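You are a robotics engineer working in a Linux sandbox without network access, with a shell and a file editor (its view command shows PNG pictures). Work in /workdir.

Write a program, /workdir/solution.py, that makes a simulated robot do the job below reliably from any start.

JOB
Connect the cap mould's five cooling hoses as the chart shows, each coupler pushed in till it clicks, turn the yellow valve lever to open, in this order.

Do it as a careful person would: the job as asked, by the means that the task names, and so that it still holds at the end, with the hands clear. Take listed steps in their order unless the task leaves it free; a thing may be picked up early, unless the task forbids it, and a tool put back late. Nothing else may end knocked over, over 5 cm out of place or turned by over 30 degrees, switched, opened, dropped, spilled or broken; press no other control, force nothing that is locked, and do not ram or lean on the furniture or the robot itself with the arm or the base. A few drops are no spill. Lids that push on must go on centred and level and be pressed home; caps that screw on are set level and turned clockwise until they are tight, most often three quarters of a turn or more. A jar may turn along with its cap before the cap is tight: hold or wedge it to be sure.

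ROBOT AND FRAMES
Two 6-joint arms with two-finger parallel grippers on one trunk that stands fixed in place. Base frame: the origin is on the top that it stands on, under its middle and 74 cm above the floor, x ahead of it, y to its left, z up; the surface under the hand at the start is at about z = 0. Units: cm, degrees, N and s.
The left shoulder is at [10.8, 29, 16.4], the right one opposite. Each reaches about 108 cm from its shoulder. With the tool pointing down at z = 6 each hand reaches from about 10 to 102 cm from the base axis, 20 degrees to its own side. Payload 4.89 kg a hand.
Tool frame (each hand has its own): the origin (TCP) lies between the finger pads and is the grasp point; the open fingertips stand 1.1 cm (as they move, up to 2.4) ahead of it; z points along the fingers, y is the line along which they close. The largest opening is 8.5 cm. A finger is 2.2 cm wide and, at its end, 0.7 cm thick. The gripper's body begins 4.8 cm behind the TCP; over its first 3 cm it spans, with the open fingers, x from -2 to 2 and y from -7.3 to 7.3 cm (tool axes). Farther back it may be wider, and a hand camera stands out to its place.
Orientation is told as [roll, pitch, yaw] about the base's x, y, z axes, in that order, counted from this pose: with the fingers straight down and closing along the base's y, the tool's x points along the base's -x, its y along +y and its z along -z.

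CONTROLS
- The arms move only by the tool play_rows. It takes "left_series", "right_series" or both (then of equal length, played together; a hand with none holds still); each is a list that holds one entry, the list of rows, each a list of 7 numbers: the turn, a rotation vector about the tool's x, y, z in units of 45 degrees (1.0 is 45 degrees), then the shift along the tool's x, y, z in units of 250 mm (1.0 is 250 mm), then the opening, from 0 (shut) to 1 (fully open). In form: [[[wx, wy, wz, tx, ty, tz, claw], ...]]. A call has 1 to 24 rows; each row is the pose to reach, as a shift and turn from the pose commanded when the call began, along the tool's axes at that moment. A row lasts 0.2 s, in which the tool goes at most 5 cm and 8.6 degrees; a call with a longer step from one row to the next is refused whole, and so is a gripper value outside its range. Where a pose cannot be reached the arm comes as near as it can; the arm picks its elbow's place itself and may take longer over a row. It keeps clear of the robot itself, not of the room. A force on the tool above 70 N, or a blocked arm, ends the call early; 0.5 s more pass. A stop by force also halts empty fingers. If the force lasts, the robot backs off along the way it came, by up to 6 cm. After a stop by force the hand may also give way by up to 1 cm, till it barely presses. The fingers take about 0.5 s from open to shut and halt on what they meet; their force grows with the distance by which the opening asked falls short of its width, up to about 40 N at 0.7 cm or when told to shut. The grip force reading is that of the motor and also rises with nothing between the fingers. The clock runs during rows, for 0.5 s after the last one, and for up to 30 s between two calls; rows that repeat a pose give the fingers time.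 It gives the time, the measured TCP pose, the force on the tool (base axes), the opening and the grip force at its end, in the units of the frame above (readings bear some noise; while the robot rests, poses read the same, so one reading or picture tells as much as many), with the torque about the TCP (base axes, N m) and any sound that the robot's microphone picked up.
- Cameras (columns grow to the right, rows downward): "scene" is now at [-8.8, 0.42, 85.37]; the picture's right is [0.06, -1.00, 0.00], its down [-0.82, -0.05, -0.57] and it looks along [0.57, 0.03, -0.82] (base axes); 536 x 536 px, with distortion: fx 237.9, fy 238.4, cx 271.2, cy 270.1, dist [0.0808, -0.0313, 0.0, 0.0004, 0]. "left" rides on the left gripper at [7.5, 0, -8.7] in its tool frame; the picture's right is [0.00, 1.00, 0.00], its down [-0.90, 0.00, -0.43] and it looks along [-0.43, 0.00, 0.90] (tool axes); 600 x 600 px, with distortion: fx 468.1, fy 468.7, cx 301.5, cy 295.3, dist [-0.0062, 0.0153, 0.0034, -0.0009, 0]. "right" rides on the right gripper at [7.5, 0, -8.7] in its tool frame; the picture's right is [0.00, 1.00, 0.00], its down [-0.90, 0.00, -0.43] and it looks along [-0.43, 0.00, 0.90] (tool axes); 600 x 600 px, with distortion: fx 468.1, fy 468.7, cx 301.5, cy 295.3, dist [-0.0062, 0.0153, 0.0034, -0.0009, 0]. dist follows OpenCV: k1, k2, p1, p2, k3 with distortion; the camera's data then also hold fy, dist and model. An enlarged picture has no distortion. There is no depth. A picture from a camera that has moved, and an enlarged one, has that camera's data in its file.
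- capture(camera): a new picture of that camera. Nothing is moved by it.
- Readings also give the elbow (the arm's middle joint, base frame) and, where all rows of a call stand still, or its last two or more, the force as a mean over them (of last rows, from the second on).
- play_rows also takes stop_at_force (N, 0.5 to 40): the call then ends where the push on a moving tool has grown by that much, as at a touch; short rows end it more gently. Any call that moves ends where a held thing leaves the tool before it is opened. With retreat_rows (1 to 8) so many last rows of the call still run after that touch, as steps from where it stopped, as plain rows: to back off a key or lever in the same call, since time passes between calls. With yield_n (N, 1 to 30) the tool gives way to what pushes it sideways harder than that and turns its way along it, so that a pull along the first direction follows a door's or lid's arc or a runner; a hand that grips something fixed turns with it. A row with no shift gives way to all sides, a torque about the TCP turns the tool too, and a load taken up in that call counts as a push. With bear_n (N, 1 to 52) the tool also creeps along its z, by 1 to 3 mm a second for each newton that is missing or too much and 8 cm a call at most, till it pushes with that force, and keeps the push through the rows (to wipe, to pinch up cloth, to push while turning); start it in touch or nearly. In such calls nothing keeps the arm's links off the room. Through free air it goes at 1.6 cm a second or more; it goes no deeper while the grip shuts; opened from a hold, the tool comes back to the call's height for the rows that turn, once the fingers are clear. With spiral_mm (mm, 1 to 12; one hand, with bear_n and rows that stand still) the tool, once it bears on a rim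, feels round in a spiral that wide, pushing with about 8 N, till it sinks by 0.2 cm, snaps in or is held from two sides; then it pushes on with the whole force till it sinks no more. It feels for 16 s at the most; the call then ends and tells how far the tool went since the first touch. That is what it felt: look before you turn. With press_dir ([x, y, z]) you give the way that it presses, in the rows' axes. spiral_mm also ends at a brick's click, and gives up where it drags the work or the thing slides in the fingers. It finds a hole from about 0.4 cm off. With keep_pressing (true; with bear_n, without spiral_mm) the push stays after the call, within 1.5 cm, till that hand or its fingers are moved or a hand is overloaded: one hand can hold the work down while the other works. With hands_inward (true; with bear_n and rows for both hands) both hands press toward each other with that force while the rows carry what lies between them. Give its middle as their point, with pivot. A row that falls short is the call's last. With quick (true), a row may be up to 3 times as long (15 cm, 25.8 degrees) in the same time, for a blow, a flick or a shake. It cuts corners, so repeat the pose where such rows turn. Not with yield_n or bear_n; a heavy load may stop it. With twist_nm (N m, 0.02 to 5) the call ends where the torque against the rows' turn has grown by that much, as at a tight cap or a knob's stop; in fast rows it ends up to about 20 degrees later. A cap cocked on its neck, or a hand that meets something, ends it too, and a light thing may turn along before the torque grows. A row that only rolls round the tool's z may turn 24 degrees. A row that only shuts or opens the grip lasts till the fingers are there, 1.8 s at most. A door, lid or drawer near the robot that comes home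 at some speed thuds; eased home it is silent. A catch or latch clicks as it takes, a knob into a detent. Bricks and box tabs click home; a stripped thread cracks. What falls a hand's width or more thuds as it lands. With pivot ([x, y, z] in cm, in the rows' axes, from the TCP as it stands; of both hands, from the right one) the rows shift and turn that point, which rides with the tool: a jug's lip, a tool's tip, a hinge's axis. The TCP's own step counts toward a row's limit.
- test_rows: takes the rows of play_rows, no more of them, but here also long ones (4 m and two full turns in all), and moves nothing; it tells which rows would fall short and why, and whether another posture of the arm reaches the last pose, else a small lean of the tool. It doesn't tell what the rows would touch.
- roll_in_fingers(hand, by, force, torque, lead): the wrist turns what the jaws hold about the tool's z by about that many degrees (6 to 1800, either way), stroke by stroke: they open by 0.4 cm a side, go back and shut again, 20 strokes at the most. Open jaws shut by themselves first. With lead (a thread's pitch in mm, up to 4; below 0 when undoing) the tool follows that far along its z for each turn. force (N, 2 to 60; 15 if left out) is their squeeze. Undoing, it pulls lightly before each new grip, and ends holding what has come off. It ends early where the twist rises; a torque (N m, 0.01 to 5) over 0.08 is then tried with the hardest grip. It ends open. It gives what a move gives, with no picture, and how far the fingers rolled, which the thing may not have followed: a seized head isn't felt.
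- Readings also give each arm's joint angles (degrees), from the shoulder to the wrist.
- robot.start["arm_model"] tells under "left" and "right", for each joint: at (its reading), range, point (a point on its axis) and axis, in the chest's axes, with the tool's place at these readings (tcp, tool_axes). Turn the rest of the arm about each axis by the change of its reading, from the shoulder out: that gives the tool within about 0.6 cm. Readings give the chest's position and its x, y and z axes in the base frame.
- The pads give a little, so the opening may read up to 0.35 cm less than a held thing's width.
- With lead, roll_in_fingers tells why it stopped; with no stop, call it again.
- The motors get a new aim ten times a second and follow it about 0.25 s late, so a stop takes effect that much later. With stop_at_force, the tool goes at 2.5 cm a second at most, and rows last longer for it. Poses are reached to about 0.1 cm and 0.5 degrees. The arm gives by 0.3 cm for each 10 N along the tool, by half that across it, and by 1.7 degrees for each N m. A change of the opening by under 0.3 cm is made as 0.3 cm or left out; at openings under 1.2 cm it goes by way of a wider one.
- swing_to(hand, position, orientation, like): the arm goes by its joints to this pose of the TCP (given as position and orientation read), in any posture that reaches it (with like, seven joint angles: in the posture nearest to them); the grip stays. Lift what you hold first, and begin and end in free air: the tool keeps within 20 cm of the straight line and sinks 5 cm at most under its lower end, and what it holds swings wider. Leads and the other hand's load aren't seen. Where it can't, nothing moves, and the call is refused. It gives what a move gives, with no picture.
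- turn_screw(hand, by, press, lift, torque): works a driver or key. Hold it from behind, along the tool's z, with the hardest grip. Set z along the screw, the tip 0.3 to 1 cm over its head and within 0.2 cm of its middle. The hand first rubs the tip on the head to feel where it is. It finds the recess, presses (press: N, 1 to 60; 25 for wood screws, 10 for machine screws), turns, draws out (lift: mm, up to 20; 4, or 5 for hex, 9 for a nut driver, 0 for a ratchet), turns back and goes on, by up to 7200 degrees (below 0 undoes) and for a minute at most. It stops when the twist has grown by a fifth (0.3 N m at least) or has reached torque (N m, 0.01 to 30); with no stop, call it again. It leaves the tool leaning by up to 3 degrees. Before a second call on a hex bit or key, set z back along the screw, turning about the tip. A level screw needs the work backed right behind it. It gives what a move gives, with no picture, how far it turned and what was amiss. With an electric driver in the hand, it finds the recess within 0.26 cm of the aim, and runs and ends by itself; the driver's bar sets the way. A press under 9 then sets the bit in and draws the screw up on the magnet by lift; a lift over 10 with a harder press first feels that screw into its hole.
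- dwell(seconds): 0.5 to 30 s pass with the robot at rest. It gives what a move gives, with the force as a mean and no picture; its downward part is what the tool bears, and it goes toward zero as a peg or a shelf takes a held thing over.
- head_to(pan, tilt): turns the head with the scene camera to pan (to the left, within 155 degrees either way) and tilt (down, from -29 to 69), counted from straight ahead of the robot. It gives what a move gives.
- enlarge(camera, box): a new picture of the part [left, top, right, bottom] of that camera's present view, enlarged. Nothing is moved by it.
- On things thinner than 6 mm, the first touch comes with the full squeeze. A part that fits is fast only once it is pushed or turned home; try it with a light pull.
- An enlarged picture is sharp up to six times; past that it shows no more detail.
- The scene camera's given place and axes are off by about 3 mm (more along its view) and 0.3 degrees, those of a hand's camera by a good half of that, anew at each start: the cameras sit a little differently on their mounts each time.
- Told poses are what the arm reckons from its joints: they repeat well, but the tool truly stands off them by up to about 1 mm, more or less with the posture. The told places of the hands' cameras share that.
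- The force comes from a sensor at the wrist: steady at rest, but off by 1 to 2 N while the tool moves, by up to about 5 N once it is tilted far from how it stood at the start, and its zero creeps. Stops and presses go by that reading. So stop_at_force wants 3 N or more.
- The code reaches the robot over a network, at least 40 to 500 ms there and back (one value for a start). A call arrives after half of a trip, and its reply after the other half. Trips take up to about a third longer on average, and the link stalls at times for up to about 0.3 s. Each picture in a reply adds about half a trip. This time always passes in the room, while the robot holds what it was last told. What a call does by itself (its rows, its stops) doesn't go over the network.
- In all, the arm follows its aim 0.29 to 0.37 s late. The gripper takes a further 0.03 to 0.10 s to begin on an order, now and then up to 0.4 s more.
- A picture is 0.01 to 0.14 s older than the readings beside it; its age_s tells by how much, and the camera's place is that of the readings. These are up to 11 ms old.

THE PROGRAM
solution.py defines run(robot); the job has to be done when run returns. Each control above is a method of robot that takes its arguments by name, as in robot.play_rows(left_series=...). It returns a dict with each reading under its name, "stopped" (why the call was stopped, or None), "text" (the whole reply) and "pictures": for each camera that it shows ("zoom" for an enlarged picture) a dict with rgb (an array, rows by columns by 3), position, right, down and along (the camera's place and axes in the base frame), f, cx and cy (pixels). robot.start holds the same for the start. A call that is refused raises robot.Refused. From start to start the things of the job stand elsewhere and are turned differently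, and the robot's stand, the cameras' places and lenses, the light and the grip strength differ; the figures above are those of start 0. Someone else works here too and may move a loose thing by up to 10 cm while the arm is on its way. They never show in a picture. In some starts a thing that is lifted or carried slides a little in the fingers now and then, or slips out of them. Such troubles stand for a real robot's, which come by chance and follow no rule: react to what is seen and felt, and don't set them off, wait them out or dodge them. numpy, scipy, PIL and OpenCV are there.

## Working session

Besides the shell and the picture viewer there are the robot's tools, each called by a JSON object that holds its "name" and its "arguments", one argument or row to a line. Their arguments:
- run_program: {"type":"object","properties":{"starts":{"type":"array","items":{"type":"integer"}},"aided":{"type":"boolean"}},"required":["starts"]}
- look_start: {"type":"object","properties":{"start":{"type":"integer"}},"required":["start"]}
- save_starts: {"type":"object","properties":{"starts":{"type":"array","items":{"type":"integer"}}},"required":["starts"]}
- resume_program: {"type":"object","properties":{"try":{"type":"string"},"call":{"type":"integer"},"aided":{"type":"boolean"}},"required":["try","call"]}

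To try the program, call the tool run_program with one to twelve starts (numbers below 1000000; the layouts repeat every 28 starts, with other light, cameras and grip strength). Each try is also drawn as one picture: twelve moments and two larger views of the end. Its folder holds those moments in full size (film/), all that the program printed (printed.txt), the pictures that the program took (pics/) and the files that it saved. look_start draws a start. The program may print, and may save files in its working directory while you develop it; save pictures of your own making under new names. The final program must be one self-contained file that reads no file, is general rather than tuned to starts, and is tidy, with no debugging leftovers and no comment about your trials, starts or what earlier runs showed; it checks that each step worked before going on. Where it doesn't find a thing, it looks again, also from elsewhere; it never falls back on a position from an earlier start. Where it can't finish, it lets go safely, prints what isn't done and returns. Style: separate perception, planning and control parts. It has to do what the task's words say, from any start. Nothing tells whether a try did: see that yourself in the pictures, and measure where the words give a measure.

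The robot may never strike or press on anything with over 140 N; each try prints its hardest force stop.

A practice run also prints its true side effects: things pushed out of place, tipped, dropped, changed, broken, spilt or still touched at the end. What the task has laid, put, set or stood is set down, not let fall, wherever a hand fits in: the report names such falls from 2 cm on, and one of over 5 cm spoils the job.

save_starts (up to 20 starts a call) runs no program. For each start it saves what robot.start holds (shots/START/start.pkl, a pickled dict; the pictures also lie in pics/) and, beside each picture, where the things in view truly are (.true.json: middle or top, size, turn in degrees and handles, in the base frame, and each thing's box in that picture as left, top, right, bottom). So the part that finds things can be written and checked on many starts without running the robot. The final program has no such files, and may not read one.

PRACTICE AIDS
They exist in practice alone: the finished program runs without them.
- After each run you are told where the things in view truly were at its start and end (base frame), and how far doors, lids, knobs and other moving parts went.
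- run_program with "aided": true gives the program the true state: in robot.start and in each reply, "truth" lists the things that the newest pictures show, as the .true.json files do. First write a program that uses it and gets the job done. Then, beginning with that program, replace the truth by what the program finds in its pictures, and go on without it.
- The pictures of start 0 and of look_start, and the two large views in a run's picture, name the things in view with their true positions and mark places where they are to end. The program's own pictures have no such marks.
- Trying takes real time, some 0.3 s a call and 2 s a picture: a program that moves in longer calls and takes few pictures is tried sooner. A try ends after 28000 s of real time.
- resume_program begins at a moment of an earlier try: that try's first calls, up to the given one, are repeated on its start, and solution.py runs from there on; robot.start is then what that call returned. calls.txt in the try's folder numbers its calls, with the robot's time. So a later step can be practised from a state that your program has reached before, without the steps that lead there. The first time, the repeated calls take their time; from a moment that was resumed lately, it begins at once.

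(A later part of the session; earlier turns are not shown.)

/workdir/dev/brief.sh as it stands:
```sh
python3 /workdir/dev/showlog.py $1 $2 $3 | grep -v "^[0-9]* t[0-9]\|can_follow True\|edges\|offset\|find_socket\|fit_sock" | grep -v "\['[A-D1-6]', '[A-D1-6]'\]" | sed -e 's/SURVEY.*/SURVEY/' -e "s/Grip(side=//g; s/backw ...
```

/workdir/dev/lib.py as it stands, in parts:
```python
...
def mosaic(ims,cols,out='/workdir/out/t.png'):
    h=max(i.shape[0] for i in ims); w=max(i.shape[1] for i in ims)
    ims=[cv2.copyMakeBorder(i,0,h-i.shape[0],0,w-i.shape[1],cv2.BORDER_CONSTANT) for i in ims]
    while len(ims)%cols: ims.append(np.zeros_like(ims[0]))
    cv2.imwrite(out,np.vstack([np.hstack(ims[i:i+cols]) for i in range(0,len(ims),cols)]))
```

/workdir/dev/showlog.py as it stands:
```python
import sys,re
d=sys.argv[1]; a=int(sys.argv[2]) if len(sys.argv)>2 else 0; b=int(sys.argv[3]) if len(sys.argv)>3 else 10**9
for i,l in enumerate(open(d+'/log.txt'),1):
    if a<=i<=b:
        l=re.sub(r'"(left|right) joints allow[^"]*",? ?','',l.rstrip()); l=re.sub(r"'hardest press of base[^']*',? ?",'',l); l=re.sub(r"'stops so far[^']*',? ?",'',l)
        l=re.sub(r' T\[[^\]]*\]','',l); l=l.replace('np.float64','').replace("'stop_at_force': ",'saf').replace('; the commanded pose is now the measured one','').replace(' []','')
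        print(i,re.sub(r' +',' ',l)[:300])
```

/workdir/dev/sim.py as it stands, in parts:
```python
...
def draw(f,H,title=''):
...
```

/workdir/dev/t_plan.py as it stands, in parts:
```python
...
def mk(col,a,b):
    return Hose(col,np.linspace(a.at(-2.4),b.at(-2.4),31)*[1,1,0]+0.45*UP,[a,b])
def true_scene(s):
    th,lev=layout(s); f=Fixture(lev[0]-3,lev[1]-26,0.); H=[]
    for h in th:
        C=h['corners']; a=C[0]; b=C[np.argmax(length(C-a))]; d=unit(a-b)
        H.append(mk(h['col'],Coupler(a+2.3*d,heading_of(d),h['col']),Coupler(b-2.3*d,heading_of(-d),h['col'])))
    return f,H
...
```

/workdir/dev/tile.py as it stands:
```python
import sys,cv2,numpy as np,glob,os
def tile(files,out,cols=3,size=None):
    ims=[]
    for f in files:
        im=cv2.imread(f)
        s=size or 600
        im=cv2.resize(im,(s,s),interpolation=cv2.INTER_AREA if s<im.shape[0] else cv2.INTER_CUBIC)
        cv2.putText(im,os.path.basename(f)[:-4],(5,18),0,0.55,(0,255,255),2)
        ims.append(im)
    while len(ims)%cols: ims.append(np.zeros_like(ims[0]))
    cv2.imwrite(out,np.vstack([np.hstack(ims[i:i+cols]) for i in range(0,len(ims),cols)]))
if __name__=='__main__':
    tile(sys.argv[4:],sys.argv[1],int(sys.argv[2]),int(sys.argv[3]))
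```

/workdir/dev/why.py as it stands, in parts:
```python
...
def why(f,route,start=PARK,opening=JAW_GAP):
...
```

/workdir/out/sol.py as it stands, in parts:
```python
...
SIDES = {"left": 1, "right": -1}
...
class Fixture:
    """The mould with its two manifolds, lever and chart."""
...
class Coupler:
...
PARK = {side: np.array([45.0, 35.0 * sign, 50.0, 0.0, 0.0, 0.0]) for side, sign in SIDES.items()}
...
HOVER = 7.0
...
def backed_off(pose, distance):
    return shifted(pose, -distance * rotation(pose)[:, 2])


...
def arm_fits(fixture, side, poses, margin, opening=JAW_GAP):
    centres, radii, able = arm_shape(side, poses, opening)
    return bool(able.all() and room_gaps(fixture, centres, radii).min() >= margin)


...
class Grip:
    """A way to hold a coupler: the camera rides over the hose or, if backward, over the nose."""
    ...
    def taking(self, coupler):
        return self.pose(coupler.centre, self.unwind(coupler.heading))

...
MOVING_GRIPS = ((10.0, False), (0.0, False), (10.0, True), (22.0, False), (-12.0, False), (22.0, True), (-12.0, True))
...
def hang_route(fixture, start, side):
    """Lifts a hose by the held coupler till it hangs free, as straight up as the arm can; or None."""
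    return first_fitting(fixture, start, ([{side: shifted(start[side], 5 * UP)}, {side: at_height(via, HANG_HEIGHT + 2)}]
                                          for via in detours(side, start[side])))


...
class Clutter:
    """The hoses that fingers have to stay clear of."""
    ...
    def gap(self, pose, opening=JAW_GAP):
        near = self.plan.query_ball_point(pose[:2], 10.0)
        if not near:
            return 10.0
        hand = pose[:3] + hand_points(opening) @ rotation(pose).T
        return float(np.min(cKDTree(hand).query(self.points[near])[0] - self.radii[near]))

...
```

```bash
cd /workdir; cat dev/sim.py; cat dev/t_plan.py; cat dev/lib.py; cat dev/why.py; cat dev/build.sh; ls runs; nproc
```

```text
from why import *
def draw(f,H,title=''):
    k=4.2; im=np.full((int(58*k),int(106*k),3),235,np.uint8); P=lambda p:(int((53-p[1])*k),int((54-p[0])*k))
    for b,col in ((MOULD,(90,90,90)),(SUPPLY,(200,80,0)),(RETURN,(0,0,200))): cv2.rectangle(im,P(f.world(np.array(b[0]))),P(f.world(np.array(b[1]))),col,-1)
    for y in(42,-42): cv2.circle(im,P((6,y)),int(7.5*k),(160,160,160),-1)
    cv2.circle(im,P((0,0)),int(5.5*k),(60,60,60),-1); cv2.line(im,P((54,f.y-60.5)),P((-4,f.y-60.5)),(0,0,0),2)
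    for h in H:
        col={'blue':(255,60,0),'red':(0,0,255),'black':(0,0,0)}[h.colour]
        cv2.polylines(im,[np.array([P(p) for p in h.line])],False,col,2)
        for e in h.ends: cv2.line(im,P(e.at(-1.5)),P(e.at(1.5)),(0,170,220),6)
    cv2.putText(im,title,(3,14),0,0.5,(0,120,0),2); cv2.rectangle(im,(0,0),(im.shape[1]-1,im.shape[0]-1),(0,0,0)); return im
def simulate(s,noise=0.,n=16,rng=None,verbose=False):
    f,H=true_scene(s); order={id(h):i for i,h in enumerate(H)}; keep=list(H); hist=History(); log=[]; ims=[]
    for k in range(n):
        cross(H,order); P=Planner(f,LINKS,H,hist)
        if not P.open_links: log.append('DONE'); break
        p=next(P.proposals(),None)
        ims.append(draw(f,H,f'{s}.{k} '+(p.kind+' '+p.hose.colour if p else 'none')))
        if p is None: log.append('STUCK'); break
        if verbose and p.kind!='connect':
            for h in P.loose:
                if P.just_laid(h):
                    L=list(P.connections(h)); print(k,'laid',[np.round(e.centre[:2]) for e in h.ends],[P.lies_level(h,e) for e in h.ends],len(L),[work_out(q,f) for q in L],P.endangered_by(h))
        hist.plans.append(p); H.remove(p.hose)
        if p.kind=='connect':
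            hist.plans.clear(); n=loop_of(f,P.link_for(p.hose)); log.append(''.join(h.socket+('' if h.roll==0 and h.grip.tilt==10 else f'({h.grip.tilt:.0f},{h.roll:.0f})') for h in p.holds))
        elif p.kind=='lay':
            g=p.holds[0].grip; c,a,_=g.carried(p.route[-1][g.side]); b=direction(heading_of(a)+(rng.normal()*noise if noise else 0))
            n=mk(p.hose.colour,Coupler(c,heading_of(a),p.hose.colour),Coupler(c-34.8*b,heading_of(-b),p.hose.colour))
            log.append(f'lay-{p.hose.colour[:3]}'+('' if (g.tilt,g.backward)==(10,False) else f'({g.tilt:.0f},{int(g.backward)})'))
        else:
            (sd,a),=p.route[1].items(); d=p.route[2][sd][:3]-a[:3]; d*=0.7
            n=mk(p.hose.colour,*[Coupler(e.centre+d,e.heading,e.colour) for e in p.hose.ends]); log.append('rake-'+p.hose.colour[:3])
        H.append(n); keep.append(n); order[id(n)]=10+k
    return log,ims
if __name__=='__main__':
    A=[]
    if len(sys.argv)>1 and sys.argv[1]!='noise':
        for s in map(int,sys.argv[1:]):
            log,ims=simulate(s,n=9,verbose=True); print(s,*log); A+=(ims+[ims[-1]*0]*9)[:8]
        mosaic(A,4)
    else:
        for s in range(28):
            t=time.time(); log,_=simulate(s,noise=2.*(len(sys.argv)>1),rng=np.random.default_rng(s)); print(s,*log,'%.0fs'%(time.time()-t))
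from lib import *
LINKS=[('blue','A','2'),('blue','B','1'),('black','3','4'),('red','5','D'),('red','6','C')]
def mk(col,a,b):
    return Hose(col,np.linspace(a.at(-2.4),b.at(-2.4),31)*[1,1,0]+0.45*UP,[a,b])
def true_scene(s):
    th,lev=layout(s); f=Fixture(lev[0]-3,lev[1]-26,0.); H=[]
    for h in th:
        C=h['corners']; a=C[0]; b=C[np.argmax(length(C-a))]; d=unit(a-b)
        H.append(mk(h['col'],Coupler(a+2.3*d,heading_of(d),h['col']),Coupler(b-2.3*d,heading_of(-d),h['col'])))
    return f,H
def cross(H,order):
    for h in H:
        h.below=[o for o in H if o is not h and order[id(o)]>order[id(h)] and cKDTree(outline_of(o)[0][:,:2]).query(outline_of(h)[0][:,:2])[0].min()<0.6]
if __name__=='__main__':
  for s in ([int(a) for a in sys.argv[1:]] or range(28)):
    f,H=true_scene(s); order={id(h):i for i,h in enumerate(H)}; keep=list(H); hist=History(); log=[]; t=time.time()
    for k in range(16):
        cross(H,order); P=Planner(f,LINKS,H,hist)
        if not P.open_links: log.append('DONE'); break
        p=next(P.proposals(),None)
        if p is None: log.append('STUCK'); break
        hist.plans.append(p); H.remove(p.hose)
        if p.kind=='connect':
            n=loop_of(f,P.link_for(p.hose)); log.append(''.join(h.socket+('' if h.roll==0 and h.grip.tilt==10 else f'({h.grip.tilt:.0f},{h.roll:.0f})') for h in p.holds))
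        elif p.kind=='lay':
            g=p.holds[0].grip; c,a,_=g.carried(p.route[-1][g.side]); n=mk(p.hose.colour,Coupler(c,heading_of(a),p.hose.colour),Coupler(c-34.8*a,heading_of(-a),p.hose.colour))
            log.append(f'lay-{p.hose.colour[:3]}'+('' if (g.tilt,g.backward)==(10,False) else f'({g.tilt:.0f},{int(g.backward)})'))
        else:
            (sd,a),=p.route[1].items(); d=p.route[2][sd][:3]-a[:3]; d*=0.7
            n=mk(p.hose.colour,*[Coupler(e.centre+d,e.heading,e.colour) for e in p.hose.ends]); log.append('rake-'+p.hose.colour[:3])
        H.append(n); keep.append(n); order[id(n)]=10+k
    print(s,f.x,f.y,' '.join(log),'%.0fs'%(time.time()-t))
import sys,json,glob,time,cv2,numpy as np,types
sys.path.insert(0,'/workdir/dev')
src=''.join(open(f).read() for f in sorted(glob.glob('/workdir/src/[a-d]_*.py')))
open('/workdir/out/sol.py','w').write(src)
sys.path.insert(0,'/workdir/out')
from sol import *
import sol
from layouts import layout
def pic(path):
    d=json.load(open(path[:-4]+'.json')); d['rgb']=np.ascontiguousarray(cv2.imread(path)[...,::-1]); return d
COL={'blue':(255,255,0),'red':(255,0,255),'black':(0,255,0)}
def draw_bench(bench,hoses,pics,scale=1.0):
    H,W=bench.hidden.shape
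    pts=grid(bench.corner[0]+np.arange(H)*bench.CELL,bench.corner[1]+np.arange(W)*bench.CELL,[bench.HEIGHT]).reshape(H,W,3)
    im=np.zeros((H,W,3),np.uint8)
    for v,p in list(zip(bench.views,pics))[::-1]:
        uv=v.project(pts).astype(np.float32); m=v.shows(pts)
        im[m]=cv2.remap(p['rgb'],uv[...,0],uv[...,1],cv2.INTER_LINEAR)[m][:,::-1]
    im[bench.hidden]//=2
    im=np.ascontiguousarray(im[::-1,::-1])
    def P(p):
        c=bench.cells(bench.views[0].drop(np.asarray(p),p[2],bench.HEIGHT)); return (int(W-1-c[1]),int(H-1-c[0]))
    for i,h in enumerate(hoses):
        for p in h.line: cv2.circle(im,P(p),1,COL[h.colour],-1)
        for e in h.ends: cv2.arrowedLine(im,P(e.at(-2.4)),P(e.at(2.4)),COL[h.colour],1)
        cv2.putText(im,str(i)+('<'+','.join(str(hoses.index(b)) for b in h.below) if h.below else ''),P(h.line[len(h.line)//3]),0,0.7,(0,255,255),2)
    return cv2.resize(im,None,fx=scale,fy=scale,interpolation=cv2.INTER_AREA)
def mosaic(ims,cols,out='/workdir/out/t.png'):
    h=max(i.shape[0] for i in ims); w=max(i.shape[1] for i in ims)
    ims=[cv2.copyMakeBorder(i,0,h-i.shape[0],0,w-i.shape[1],cv2.BORDER_CONSTANT) for i in ims]
    while len(ims)%cols: ims.append(np.zeros_like(ims[0]))
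    cv2.imwrite(out,np.vstack([np.hstack(ims[i:i+cols]) for i in range(0,len(ims),cols)]))
from t_plan import *
NAMES=['MOULD','PINS','SUP','RET','LEVER','PIPE','BRK','CHART','BACK','SIDE']
PARTS=sum([[n]*c for n,c in (('base',2),('sh',3),('up',8),('elb',3),('fore',8),('w1',3),('w2',3),('w3',4),('cam',1))],[])+['hand']*400
def why(f,route,start=PARK,opening=JAW_GAP):
    out=[]; now=dict(start)
    for i,w in enumerate(route):
        poses=spread(now,[w],4.,15.); now={**now,**w}; sh={}
        for s in SIDES:
            tr=np.array([p[s] for p in poses]); c,r,a=arm_shape(s,tr,opening); sh[s]=c
            if not a.all(): out.append(f'{i}:{s} unable {np.round(tr[~a][0])}')
            for n,b in list(zip(NAMES,ROOM)):
                g=box_distance(f.local(c),[b])-r
                if g.min()<0.25: out.append(f'{i}:{s} {PARTS[g.min(0).argmin()]}-{n} {g.min():.1f}')
            g=box_distance(c,POST)-r
            if g.min()<0.25: out.append(f'{i}:{s} {PARTS[g.min(0).argmin()]}-POST {g.min():.1f}')
        rr=np.maximum(r,1); g=(length(sh['left'][:,:,None]-sh['right'][:,None])-rr[:,None]-rr).min(0)
        if g.min()<1: a,b=np.unravel_index(g.argmin(),g.shape); out.append(f'{i}: L{PARTS[a]}-R{PARTS[b]} {g.min():.1f}')
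    return out
if __name__=='__main__':
  for fx,c in ((36,5.5),(36,-4.5),(41,0.5),(46,5.5),(46,-9.5)):
    f=Fixture(fx,c,0.)
    for link in LINKS:
      for x0 in (18,):
        h=mk(link[0],Coupler(np.array([x0,17.4,.9]),90.,link[0]),Coupler(np.array([x0,-17.4,.9]),-90.,link[0]))
        P=Planner(f,[link],[h],History()); L=list(P.connections(h))
        ok=[p for p in L if route_fits(f,PARK,whole_route(p,f))]
        print(fx,c,link,len(L),len(ok),[(h.socket,h.grip.tilt,h.roll) for h in ok[0].holds] if ok else '', why(f,whole_route(L[0],f))[:4] if L else '')
#!/bin/bash
cd /workdir; cat src/[a-d]_*.py > solution.py; for f in "$@"; do cat src/$f.py >> solution.py; done; python3 -m py_compile solution.py && wc -l solution.py
002_start1
004_start0
005_start0
006_start0
007_start0
008_start0
009_start0
010_start0
011_start11
011_start14
011_start18
011_start2
011_start21
011_start8
012_start0
012_start17
013_start13
013_start22
013_start3
013_start45
013_start49
013_start6
014_start14
014_start30
014_start32
014_start36
014_start37
014_start39
014_start46
014_start48
014_start52
014_start53
014_start54
014_start6
2
```

```bash
cd /workdir/dev; cat layouts.py; python3 - <<'E'
from sim import *
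ims=[]
for s in range(28):
    f,H=true_scene(s); ims.append(cv2.resize(draw(f,H,f'{s} f{f.x:.0f} c{f.y:.1f}'),None,fx=0.85,fy=0.85,interpolation=cv2.INTER_AREA))
mosaic(ims,4)
E
cd ..; sh dev/brief.sh runs/014_start14 | head -80
```

```text
import json,numpy as np,cv2,glob
def layout(s):
    th={}
    T=json.load(open(f'/workdir/shots/{s}/pics/000_scene.true.json'))['things']
    hoses=[];lever=None
    for t in T:
        if t['name'].endswith('hose'): hoses.append(dict(col=t['name'].split()[0],corners=np.array(t['corners']),centre=np.array(t['centre']),cp=[]))
        elif t['name'].endswith('coupler'): hoses[-1]['cp'].append((np.array(t['centre']),t['yaw'],t['name']))
        elif 'valve' in t['name']: lever=t['pivot']
    return hoses,lever
if __name__=='__main__':
    ims=[]
    for s in range(28):
        hoses,lev=layout(s); k=3.6
        im=np.full((int(66*k),int(124*k),3),235,np.uint8)
        P=lambda p:(int((62-p[1])*k),int((58-p[0])*k))
        f,c=lev[0]-3,lev[1]-26
        for a,b,d,col in((15.75,-15.75,8,(90,90,90)),(30.75,21.25,6,(200,80,0)),(-21.25,-30.75,6,(0,0,200))):
            cv2.rectangle(im,P((f+d,c+a)),P((f,c+b)),col,-1)
        for y in(42,-42):
            cv2.circle(im,P((6,y)),int(7.5*k),(160,160,160),-1); cv2.circle(im,P((6,y)),int(26*k),(190,190,190),1)
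        cv2.circle(im,P((0,0)),int(5.5*k),(60,60,60),-1)
        for h in hoses:
            col={'blue':(255,60,0),'red':(0,0,255),'black':(0,0,0)}[h['col']]
            C=h['corners']; a=C[0]; b=C[np.argmax(np.linalg.norm(C-a,axis=1))]
            cv2.line(im,P(a),P(b),col,2)
            for p,yaw,_ in h['cp']: cv2.circle(im,P(p),4,(0,170,220),-1)
        cv2.putText(im,f'{s} f{f:.0f} c{c:.1f}',(3,14),0,0.5,(0,120,0),2)
        cv2.rectangle(im,(0,0),(im.shape[1]-1,im.shape[0]-1),(0,0,0))
        ims.append(im)
    cv2.imwrite('/workdir/out/t.png',np.vstack([np.hstack(ims[i:i+4]) for i in range(0,28,4)]))
8 SURVEY; blue [(32.8,19.7,-94), (35.9,54.4,82)]; blue [(25.9,7.1,-79)]; red [(31.8,-3.5,82), (26.9,-37.8,-98)]; red [(21.4,-27.9,-74), (11.6,5.3,108)]; black [(16.9,-5.1,-72), (5.8,27.8,112)]
15 PLAN lay blue [(left, tilt=10.0, False), None, 0.0)] {left: ([ 24.75, -8.64, 2.63, -90. , 10. , 0. ])}
17 hover [-0.07 0.05 0. ] -1.7 blue 0.85
26 SURVEY; blue [(25.4,24.9,87), (24.9,-10.0,-89)]; blue [(32.8,19.7,-94), (35.9,54.4,82)]; red [(31.8,-3.5,82), (26.9,-37.8,-98)]; red [(21.4,-28.0,-74), (11.6,5.3,108)]; black [(16.9,-5.0,-72), (5.8,27.8,110)]
33 PLAN connect blue [(left, tilt=6.0, False), B, 0.0), (right, tilt=10.0, False), 1, -0.0)] {left: ([30.35, 29.24, 10.18, 0.08, 6
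36 hover [-0.1 0.07 0. ] 1.0 blue 0.82
37 hover [-0.18 -0.07 0. ] -0.8 blue 0.77
62 SURVEY; blue [(35.9,54.4,82)] below [blue]; red [(31.8,-3.5,82), (26.9,-37.8,-98)]; red [(11.6,5.3,108), (21.4,-27.9,-74)]; black [(16.9,-5.0,-72), (5.8,27.8,110)]
69 PLAN lay blue [(left, tilt=10.0, False), None, 0.0)] {left: ([ 15.57, 18.09, 2.63, 105. , 10. , 0. ])}
71 hover [-0.04 0.06 0. ] 2.6 blue 0.86
80 SURVEY; blue [(15.5,19.1,104), (23.8,-14.8,-75)]; red [(31.8,-3.5,82), (26.9,-37.8,-98)]; red [(11.6,5.3,108), (21.4,-27.9,-74)]; black [(16.9,-5.0,-72), (5.7,27.8,108)]
87 PLAN connect blue [(left, tilt=6.0, False), A, 12.0), (right, tilt=10.0, False), 2, -0.0)] {left: ([30.34, 33.39, 10.14, 0.08, 
90 hover [-0.11 0.06 0. ] 0.6 blue 0.88
91 hover [-0.19 -0.16 0. ] -1.7 blue 0.76
116 SURVEY; red [(26.9,-37.8,-98), (31.8,-3.5,82)]; red [(11.6,5.3,108), (21.4,-27.9,-74)]; black [(16.9,-5.0,-72), (5.8,27.8,110)]
123 PLAN lay black [(left, tilt=22.0, False), None, 0.0)] {left: ([ 15.68, 17.68, 2.71, 105. , 22. , 0. ])}
125 hover [-0.3 0.14 0. ] -1.4 black 0.79
134 SURVEY; red [(31.8,-3.5,82), (26.9,-37.8,-98)]; red [(21.5,-27.9,-72), (11.7,5.3,105)]; black [(15.4,19.3,104), (24.5,-14.2,-75)]
141 PLAN connect black [(left, tilt=10.0, False), 3, 0.0), (right, tilt=10.0, False), 4, -0.0)] {left: ([30.25, 9.99, 10.23, 0.08,
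144 hover [-0.13 0.14 0. ] 1.5 black 0.86
145 hover [-0.17 -0.18 0. ] -0.3 black 0.81
170 SURVEY; red [(26.9,-37.8,-98), (31.8,-3.5,82)]; red [(21.5,-27.9,-72), (11.7,5.3,105)]
177 PLAN rake red {right: ([22.22, -5.7 , 2.8 , -7.15, 12. , 0. ])}
183 SURVEY; red [(22.1,-36.9,-91), (22.1,-2.3,89)]; red [(20.7,-28.2,-72), (11.0,5.1,108)]
190 PLAN rake red {left: ([ 20.91, 4.62, 2.8 , -162.4 , 12. , 0. ])}
198 SURVEY; red [(22.0,-36.9,-90), (22.1,-2.3,89)]; red [(20.1,8.5,92), (18.9,-26.2,-95)]
205 PLAN lay red [(left, tilt=10.0, False), None, 0.0)] {left: ([ 14.82, 14.92, 2.63, 112.5 , 10. , 0. ])}
207 hover [-0.18 0.16 0. ] -0.6 red 0.70
213 SURVEY; red [(22.1,-2.3,89), (22.0,-37.0,-90)]; red [(19.9,8.7,90), (18.6,-26.0,-94)]
220 PLAN lay red [(left, tilt=10.0, False), None, 0.0)] {left: ([ 14.82, 14.92, 2.63, 112.5 , 10. , 0. ])}
222 hover [-0.14 0.17 0. ] -0.1 red 0.76
228 SURVEY; red [(22.1,-2.3,90), (22.0,-36.9,-90)]; red [(20.0,8.7,91), (18.6,-26.0,-94)]
235 PLAN rake red {right: ([12.94, -7.74, 2.8 , 0.22, 12. , 0. ])}
241 SURVEY; red [(12.1,-25.6,-85), (12.1,9.0,81)]; red [(12.2,-2.5,92)]
248 PLAN lay red [(left, tilt=10.0, True), None, 0.0)] {left: ([ 24.09, -16.18, 2.63, 105. , 10. , 0. ])}
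250 hover [-0.06 0.12 0. ] 0.7 red 0.95
260 SURVEY; red [(15.0,16.7,107), (24.1,-16.8,-75)]; red [(10.5,-2.7,100)]
266 can_follow False
267 can_follow False
269 PLAN rake red {right: ([ 20.26, -4.41, 2.83, 10.3 , -15. , 0. ])}
275 SURVEY; red [(21.8,-35.7,-88), (18.3,-1.2,98)]; red [(15.6,16.6,114), (24.8,-16.7,-83)]
282 PLAN connect red [(right, tilt=10.0, False), C, -0.0), (left, tilt=10.0, False), 6, 0.0)] {left: ([30.26, 0.99, 10.23, 0.08, 1
285 hover [-0.2 -0.14 0. ] -0.3 red 0.84
286 hover [-0.14 0.14 0. ] -0.4 red 0.86
312 SURVEY; red [(18.3,-1.2,98), (21.8,-35.7,-88)] below [red]
319 PLAN rake red {right: ([27.35, -2.9 , 2.62, 10.98, 0. , 0. ])}
325 SURVEY; red [(27.3,-34.5,-91), (27.7,0.1,91)] below [red, black]
332 PLAN rake red {right: ([ 18.86, -14.24, 2.8 , -6.56, 12. , 0. ])}
338 SURVEY; red [C, (16.2,0.9,86)] below [red]; red [6] below [red]
344 SURVEY; red [C, (16.1,0.9,86)] below [red]; red [6] below [red]
350 SURVEY; red [C, (16.3,0.9,85)] below [red]; red [6] below [red]
356 SURVEY; red [C, (16.2,0.9,84)] below [red]; red [6] below [red]
```

View /workdir/out/t.png

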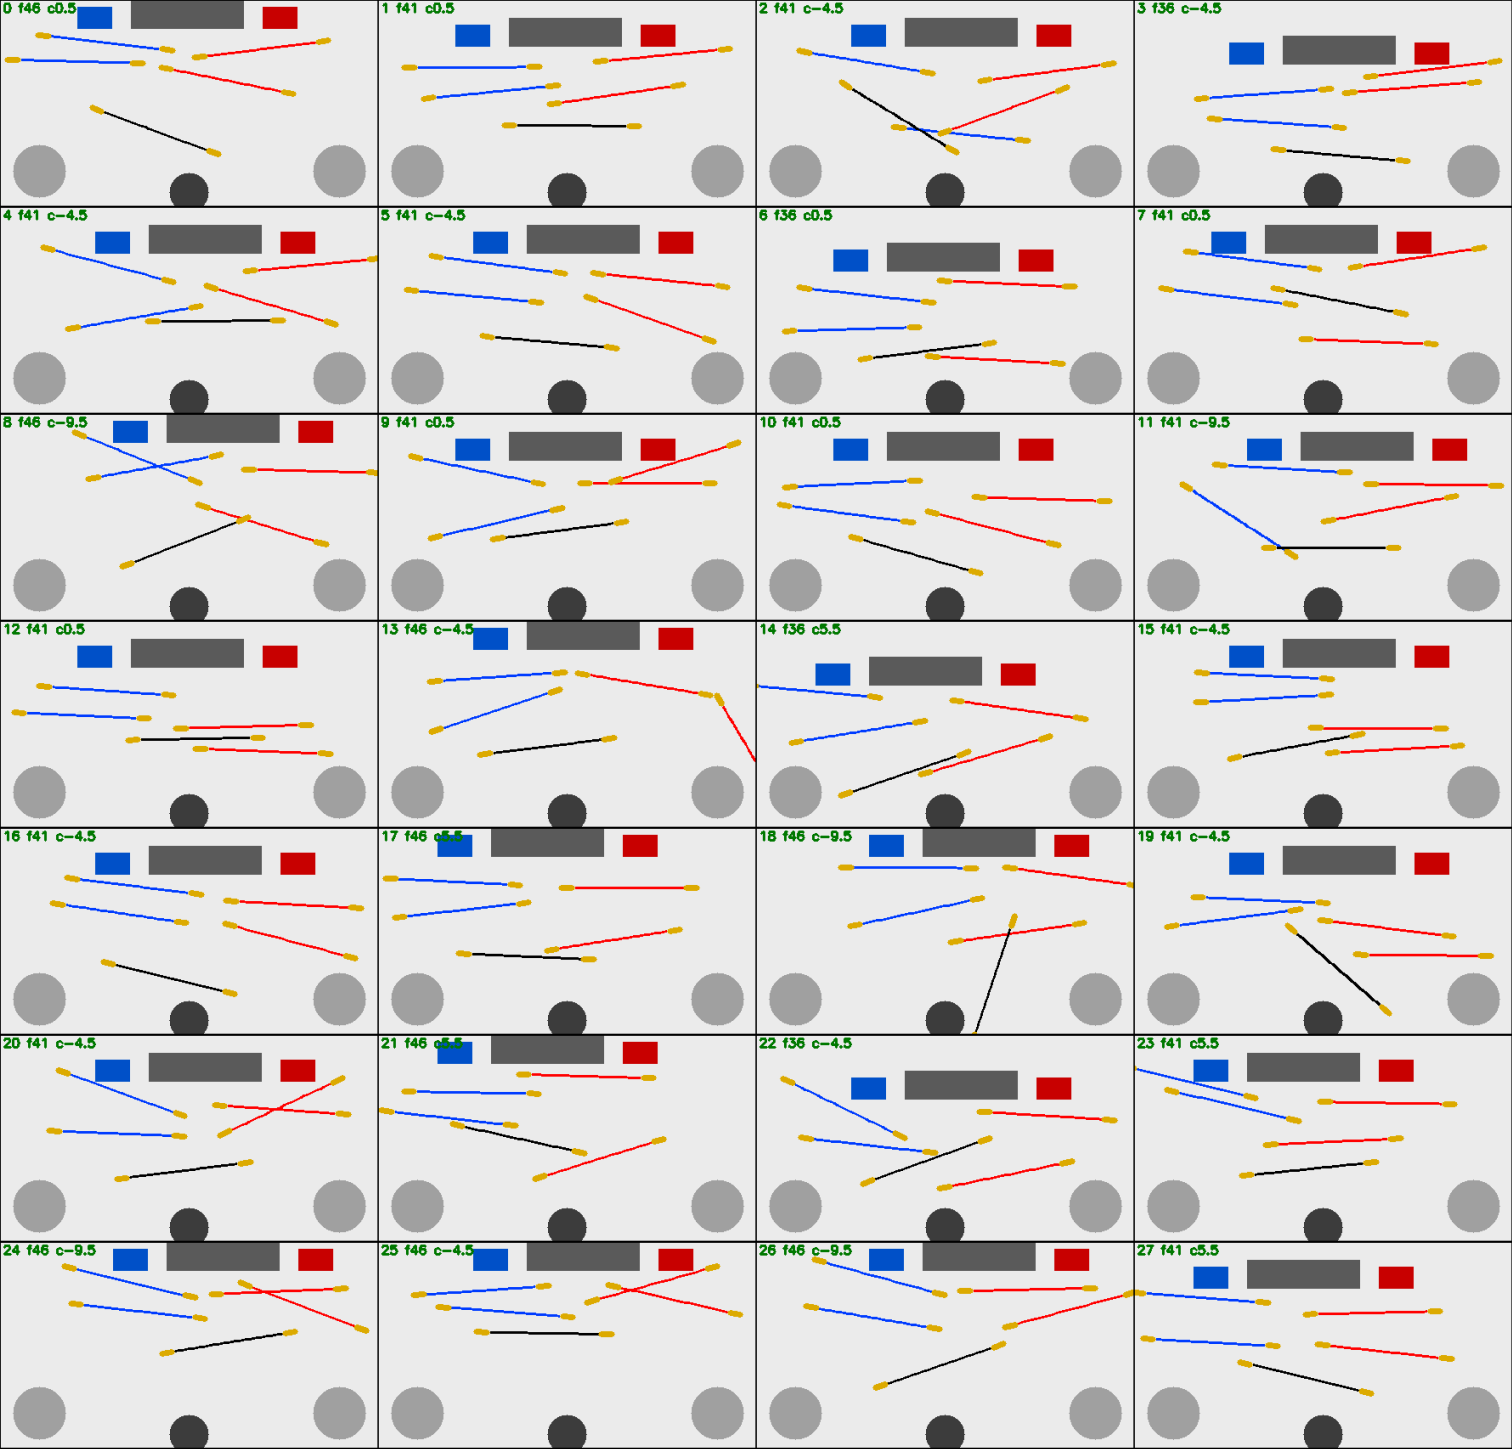

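```bash
cd /workdir/dev; cat > t_grips.py <<'E'
from why import *
def explain(f,hose,obst):
    cl=Clutter(obst)
    for e in hose.ends:
        print('coupler',np.round(e.centre[:2],1),round(float(e.heading)))
        for side in SIDES:
            if SIDES[side]*e.centre[1]<-16: continue
            for tilt,back in MOVING_GRIPS:
                g=Grip(side,tilt,back); p=g.taking(e)
                w=why(f,[{side:backed_off(p,HOVER)},{side:p}],{**PARK,side:backed_off(p,HOVER)})
                print('  ',side,tilt,back,'yaw %.0f'%p[3],'clut %.1f'%cl.gap(p),'fits',arm_fits(f,side,[p,backed_off(p,HOVER)],0.6),'hang',bool(hang_route(f,{**PARK,side:p},side)),w[:3])
if __name__=='__main__':
    f,H=true_scene(14)
    for h in H:
        if h.colour=='red': explain(f,h,[])
    print()
    f=Fixture(46,-9.5,0)
    explain(f,mk('blue',Coupler(np.array([45.9,26,.9]),81.,'blue'),Coupler(np.array([43.4,-8.7,.9]),-90.,'blue')),[])
E
python3 t_grips.py
```

```text
coupler [ 26.7 -38. ] -98
   right 10.0 False yaw -98 clut 10.0 fits False hang True ['1:right unable [ 27. -37.   3. -98.  10.   0.]']
   right 0.0 False yaw -98 clut 10.0 fits False hang True ['0:right unable [ 27. -37.   9. -98.   0.   0.]', '1:right unable [ 27. -37.   6. -98.   0.   0.]']
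   right 10.0 True yaw 82 clut 10.0 fits False hang False ['0:right unable [ 27. -39.  10.  82.  10.   0.]', '0:right elb-POST -1.5', '1:right unable [ 27. -38.   6.  82.  10.   0.]']
   right 22.0 False yaw -98 clut 10.0 fits True hang True []
   right -12.0 False yaw -98 clut 10.0 fits False hang False ['0:right unable [ 27. -39.  10. -98. -12.   0.]', '0:right elb-POST -2.4', '1:right unable [ 27. -38.   6. -98. -12.   0.]']
   right 22.0 True yaw 82 clut 10.0 fits False hang False ['0:right unable [ 26. -40.   9.  82.  22.   0.]', '0:right w2-SIDE -0.5', '0:right elb-POST -2.0']
   right -12.0 True yaw 82 clut 10.0 fits False hang True ['1:right unable [ 27. -37.   3.  82. -12.   0.]']
coupler [31.6 -3.3] 82
   left 10.0 False yaw 82 clut 10.0 fits False hang False ['1:left hand-MOULD -1.4', '1:left hand-PINS -0.3']
   left 0.0 False yaw 82 clut 10.0 fits False hang False ['1:left hand-MOULD -1.6', '1:left hand-PINS -0.5']
   left 10.0 True yaw -98 clut 10.0 fits False hang False ['1:left hand-MOULD -1.8', '1:left hand-PINS -0.8']
   left 22.0 False yaw 82 clut 10.0 fits False hang False ['1:left hand-MOULD -1.3', '1:left hand-PINS -0.2']
   left -12.0 False yaw 82 clut 10.0 fits False hang False ['1:left hand-MOULD -1.9', '1:left hand-PINS -0.9']
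   left 22.0 True yaw -98 clut 10.0 fits False hang False ['0:left hand-PINS -0.2', '1:left hand-MOULD -2.3', '1:left hand-PINS -1.5']
   left -12.0 True yaw -98 clut 10.0 fits False hang False ['1:left hand-MOULD -1.3', '1:left hand-PINS -0.3']
   right 10.0 False yaw 82 clut 10.0 fits False hang False ['1:right hand-MOULD -1.4', '1:right hand-PINS -0.3']
   right 0.0 False yaw 82 clut 10.0 fits False hang False ['1:right hand-MOULD -1.6', '1:right hand-PINS -0.5']
   right 10.0 True yaw -98 clut 10.0 fits False hang False ['1:right hand-MOULD -1.8', '1:right hand-PINS -0.8']
   right 22.0 False yaw 82 clut 10.0 fits False hang False ['1:right hand-MOULD -1.3', '1:right hand-PINS -0.2']
   right -12.0 False yaw 82 clut 10.0 fits False hang False ['1:right hand-MOULD -1.9', '1:right hand-PINS -0.9']
   right 22.0 True yaw -98 clut 10.0 fits False hang False ['0:right hand-PINS -0.2', '1:right hand-MOULD -2.3', '1:right hand-PINS -1.5']
   right -12.0 True yaw -98 clut 10.0 fits False hang False ['1:right hand-MOULD -1.3', '1:right hand-PINS -0.3']
coupler [11.3  5.4] 106
   left 10.0 False yaw 106 clut 10.0 fits False hang True ['0:left unable [ 12.   3.  10. 106.  10.   0.]', '1:left unable [ 12.   4.   6. 106.  10.   0.]', '1:left hand-POST -1.2']
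   left 0.0 False yaw 106 clut 10.0 fits False hang True ['1:left hand-POST -1.7']
   left 10.0 True yaw -74 clut 10.0 fits False hang True ['1:left hand-POST -0.3']
   left 22.0 False yaw 106 clut 10.0 fits False hang True ['0:left unable [ 13.   1.   9. 106.  22.   0.]', '1:left unable [ 12.   3.   6. 106.  22.   0.]', '1:left hand-POST -1.4']
   left -12.0 False yaw 106 clut 10.0 fits False hang True ['1:left hand-POST -0.0']
   left 22.0 True yaw -74 clut 10.0 fits True hang True []
   left -12.0 True yaw -74 clut 10.0 fits False hang True ['1:left hand-POST -1.2']
   right 10.0 False yaw 106 clut 10.0 fits False hang True ['1:right hand-POST -1.2']
   right 0.0 False yaw 106 clut 10.0 fits False hang True ['1:right hand-POST -1.7']
   right 10.0 True yaw -74 clut 10.0 fits False hang True ['1:right hand-POST -0.3']
   right 22.0 False yaw 106 clut 10.0 fits False hang True ['1:right hand-POST -1.4']
   right -12.0 False yaw 106 clut 10.0 fits False hang True ['1:right hand-POST -0.0']
   right 22.0 True yaw -74 clut 10.0 fits False hang True ['0: Lsh-Rcam 0.7']
   right -12.0 True yaw -74 clut 10.0 fits False hang True ['1:right hand-POST -1.2']
coupler [ 21.3 -28.1] -74
   right 10.0 False yaw -74 clut 10.0 fits False hang False ['0:right elb-SIDE -2.5', '1:right unable [ 21. -27.   3. -74.  10.   0.]', '1:right elb-SIDE -0.8']
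   right 0.0 False yaw -74 clut 10.0 fits False hang True ['0:right unable [ 21. -27.   9. -74.   0.   0.]', '1:right unable [ 21. -27.   6. -74.   0.   0.]']
   right 10.0 True yaw 106 clut 10.0 fits False hang True ['0:right unable [ 21. -29.  10. 106.  10.   0.]', '1:right unable [ 21. -28.   6. 106.  10.   0.]']
   right 22.0 False yaw -74 clut 10.0 fits False hang False ['0:right elb-SIDE -3.2', '1:right elb-SIDE -1.1']
   right -12.0 False yaw -74 clut 10.0 fits False hang True ['0:right unable [ 22. -29.  10. -74. -12.   0.]', '1:right unable [ 21. -28.   6. -74. -12.   0.]']
   right 22.0 True yaw 106 clut 10.0 fits False hang True ['0:right unable [ 22. -30.   9. 106.  22.   0.]', '0:right elb-POST -0.6', '1:right unable [ 22. -29.   6. 106.  22.   0.]']
   right -12.0 True yaw 106 clut 10.0 fits False hang False ['0:right elb-SIDE -3.1', '1:right unable [ 21. -27.   3. 106. -12.   0.]', '1:right elb-SIDE -1.3']

coupler [45.9 26. ] 81
   left 10.0 False yaw 81 clut 10.0 fits False hang False ['0:left hand-LEVER -0.9', '1:left cam-SUP -1.2', '1:left w3-LEVER -1.5']
   left 0.0 False yaw 81 clut 10.0 fits False hang False ['0:left hand-LEVER -0.6', '1:left cam-SUP -0.6', '1:left w3-LEVER -1.8']
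   left 10.0 True yaw -99 clut 10.0 fits False hang False ['0:left hand-LEVER 0.2', '1:left w3-LEVER -0.4']
   left 22.0 False yaw 81 clut 10.0 fits False hang False ['0:left hand-SUP -0.8', '0:left hand-LEVER -0.9', '1:left hand-SUP -1.2']
   left -12.0 False yaw 81 clut 10.0 fits False hang False ['1:left cam-LEVER -0.2']
   left 22.0 True yaw -99 clut 10.0 fits True hang False []
   left -12.0 True yaw -99 clut 10.0 fits False hang False ['0:left hand-LEVER -0.9', '1:left hand-SUP -0.2', '1:left w3-LEVER -1.5']
coupler [43.4 -8.7] -90
   left 10.0 False yaw -90 clut 10.0 fits False hang False ['0:left hand-MOULD -0.3', '0:left hand-PINS -0.6', '1:left hand-MOULD -2.8']
   left 0.0 False yaw -90 clut 10.0 fits False hang False ['0:left hand-MOULD -0.3', '0:left hand-PINS -0.6', '1:left hand-MOULD -2.7']
   left 10.0 True yaw 90 clut 10.0 fits False hang False ['0:left hand-MOULD -0.3', '0:left hand-PINS -0.6', '1:left hand-MOULD -2.8']
   left 22.0 False yaw -90 clut 10.0 fits False hang False ['0:left hand-MOULD -0.6', '0:left hand-PINS -0.6', '1:left hand-MOULD -2.8']
   left -12.0 False yaw -90 clut 10.0 fits False hang False ['0:left hand-MOULD -0.3', '0:left hand-PINS -0.6', '1:left hand-MOULD -2.8']
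   left 22.0 True yaw 90 clut 10.0 fits False hang False ['0:left hand-MOULD -0.6', '0:left hand-PINS -0.6', '1:left hand-MOULD -2.8']
   left -12.0 True yaw 90 clut 10.0 fits False hang False ['0:left hand-MOULD -0.3', '0:left hand-PINS -0.6', '1:left hand-MOULD -2.8']
   right 10.0 False yaw -90 clut 10.0 fits False hang False ['0:right hand-MOULD -0.3', '0:right hand-PINS -0.6', '1:right hand-MOULD -2.8']
   right 0.0 False yaw -90 clut 10.0 fits False hang False ['0:right hand-MOULD -0.3', '0:right hand-PINS -0.6', '1:right hand-MOULD -2.7']
   right 10.0 True yaw 90 clut 10.0 fits False hang False ['0:right hand-MOULD -0.3', '0:right hand-PINS -0.6', '1:right hand-MOULD -2.8']
   right 22.0 False yaw -90 clut 10.0 fits False hang False ['0:right hand-MOULD -0.6', '0:right hand-PINS -0.6', '1:right hand-MOULD -2.8']
   right -12.0 False yaw -90 clut 10.0 fits False hang False ['0:right hand-MOULD -0.3', '0:right hand-PINS -0.6', '1:right hand-MOULD -2.8']
   right 22.0 True yaw 90 clut 10.0 fits False hang False ['0:right hand-MOULD -0.6', '0:right hand-PINS -0.6', '1:right hand-MOULD -2.8']
   right -12.0 True yaw 90 clut 10.0 fits False hang False ['0:right hand-MOULD -0.3', '0:right hand-PINS -0.6', '1:right hand-MOULD -2.8']
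```

```bash
cd /workdir; sed -n 198,228p runs/014_start14/log.txt | cut -c1-260; ls runs/014_start14/pics/*.png | sed -n 38,62p | tr '\n' ' '
```

```text
SURVEY Fixture(x=np.float64(36.108402867286536), y=np.float64(5.500384853546675), yaw=np.float64(0.07628469098599565)) 
   blue ['2', 'A'] below ['blue'] 
   blue ['1', 'B'] below ['blue'] 
   red ['(22.0,-36.9,-90)', '(22.1,-2.3,89)'] below [] 
   red ['(20.1,8.5,92)', '(18.9,-26.2,-95)'] below [] 
   black ['4', '3'] below ['red']
can_follow True
PLAN lay red [(Grip(side='left', tilt=10.0, backward=False), None, 0.0)] {'left': array([ 14.82,  14.92,   2.63, 112.5 ,  10.  ,   0.  ])}
t395.1 n19  l [20.09  6.13  9.52 92.02 10.2   0.1 ] F[ 0.5 -0.2 -0.5] T[0.04 0.06 0.02] op3.00 ["left joints allow a turn about the tool's z of: [320.0, -30.0]"]
hover [-0.18  0.16  0.  ] -0.6 red 0.70
t397.5 n2  l [20.03  6.64  7.08 91.42 10.2   0.1 ] F[0.5 0.1 0.2] T[-0.02  0.05  0.04] op3.00 ["left joints allow a turn about the tool's z of: [310.0, -30.0]"]
t400.9 n11 {'stop_at_force': 9.0} l [20.04  7.27  2.86 91.33  9.8  -0.39] F[ 2.2 -1.2  7.5] T[ 0.07 -0.12 -0.05] op3.04 ["left joints allow a turn about the tool's z of: [310.0, -30.0]"]
t407.2 n1  l [20.15  7.27  2.95 91.1  10.   -0.59] F[6.1 2.1 9.3] T[ 0.15 -0.28 -0.15] op2.13 ["left joints allow a turn about the tool's z of: [310.0, -30.0]"]
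t410.0 n1  l [20.17  7.3   3.03 90.96 10.1  -0.79] F[-0.1 -0.4  0.5] T[ 0.05  0.04 -0.01] op2.96 ["left joints allow a turn about the tool's z of: [310.0, -30.0]"]
t415.4 n21  l [45.09 35.49 49.06  0.31 -0.6  -0.6 ] F[ 0.3 -0.2 -0.1] T[ 0.01  0.05 -0.03] op2.96 ["left joints allow a turn about the tool's z of: [160.0, -180.0]"]
SURVEY Fixture(x=np.float64(36.108402867286536), y=np.float64(5.500384853546675), yaw=np.float64(0.07628469098599565)) 
   blue ['2', 'A'] below ['blue'] 
   blue ['B', '1'] below ['blue'] 
   red ['(22.1,-2.3,89)', '(22.0,-37.0,-90)'] below [] 
   red ['(19.9,8.7,90)', '(18.6,-26.0,-94)'] below [] 
   black ['4', '3'] below []
can_follow True
PLAN lay red [(Grip(side='left', tilt=10.0, backward=False), None, 0.0)] {'left': array([ 14.82,  14.92,   2.63, 112.5 ,  10.  ,   0.  ])}
t423.4 n18  l [19.92  6.37  9.49 90.58 10.4  -0.1 ] F[-0.2 -0.1  0. ] T[ 0.   -0.05  0.  ] op2.96 ["left joints allow a turn about the tool's z of: [310.0, -30.0]"]
hover [-0.14  0.17  0.  ] -0.1 red 0.76
t425.8 n2  l [19.83  6.85  7.08 90.57  9.9   0.39] F[ 0.3 -0.5 -0.2] T[0.04 0.03 0.01] op2.96 ["left joints allow a turn about the tool's z of: [310.0, -30.0]"]
t429.2 n11 {'stop_at_force': 9.0} l [19.86  7.54  2.81 90.11  9.9  -0.49] F[ 3.6 -0.8  4.4] T[ 0.02 -0.14 -0.06] op3.04 ["left joints allow a turn about the tool's z of: [310.0, -30.0]"]
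t435.4 n1  l [19.95  7.54  2.89 89.8  10.   -0.59] F[ 5.4 -0.3  7.7] T[ 0.06 -0.2  -0.16] op2.24 ["left joints allow a turn about the tool's z of: [310.0, -30.0]"]
t438.2 n1  l [20.03  7.54  2.92 89.68 10.   -0.69] F[0.2 0.2 0.4] T[-0.06  0.   -0.01] op3.00 ["left joints allow a turn about the tool's z of: [310.0, -30.0]"]
t443.4 n20  l [44.95 35.24 49.41  0.3  -0.4  -0.3 ] F[ 0.3 -0.6 -0.1] T[0.04 0.03 0.  ] op3.00 ["left joints allow a turn about the tool's z of: [160.0, -180.0]"]
SURVEY Fixture(x=np.float64(36.108402867286536), y=np.float64(5.500384853546675), yaw=np.float64(0.07628469098599565)) 
runs/014_start14/pics/142_right.png runs/014_start14/pics/147_left.png runs/014_start14/pics/148_right.png runs/014_start14/pics/151_left.png runs/014_start14/pics/159_right.png runs/014_start14/pics/166_zoom.png runs/014_start14/pics/167_zoom.png runs/014_start14/pics/175_zoom.png runs/014_start14/pics/176_zoom.png runs/014_start14/pics/187_zoom.png runs/014_start14/pics/188_zoom.png runs/014_start14/pics/191_left.png runs/014_start14/pics/198_zoom.png runs/014_start14/pics/199_zoom.png runs/014_start14/pics/202_left.png runs/014_start14/pics/209_zoom.png runs/014_start14/pics/210_zoom.png runs/014_start14/pics/218_zoom.png runs/014_start14/pics/219_zoom.png runs/014_start14/pics/222_left.png runs/014_start14/pics/234_zoom.png runs/014_start14/pics/235_zoom.png runs/014_start14/pics/244_zoom.png runs/014_start14/pics/245_zoom.png runs/014_start14/pics/250_right.png 
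```

```bash
cd /workdir; python3 dev/tile.py out/t.png 2 600 runs/014_start14/pics/191_left.png runs/014_start14/pics/187_zoom.png
```

```text
(no output)
```

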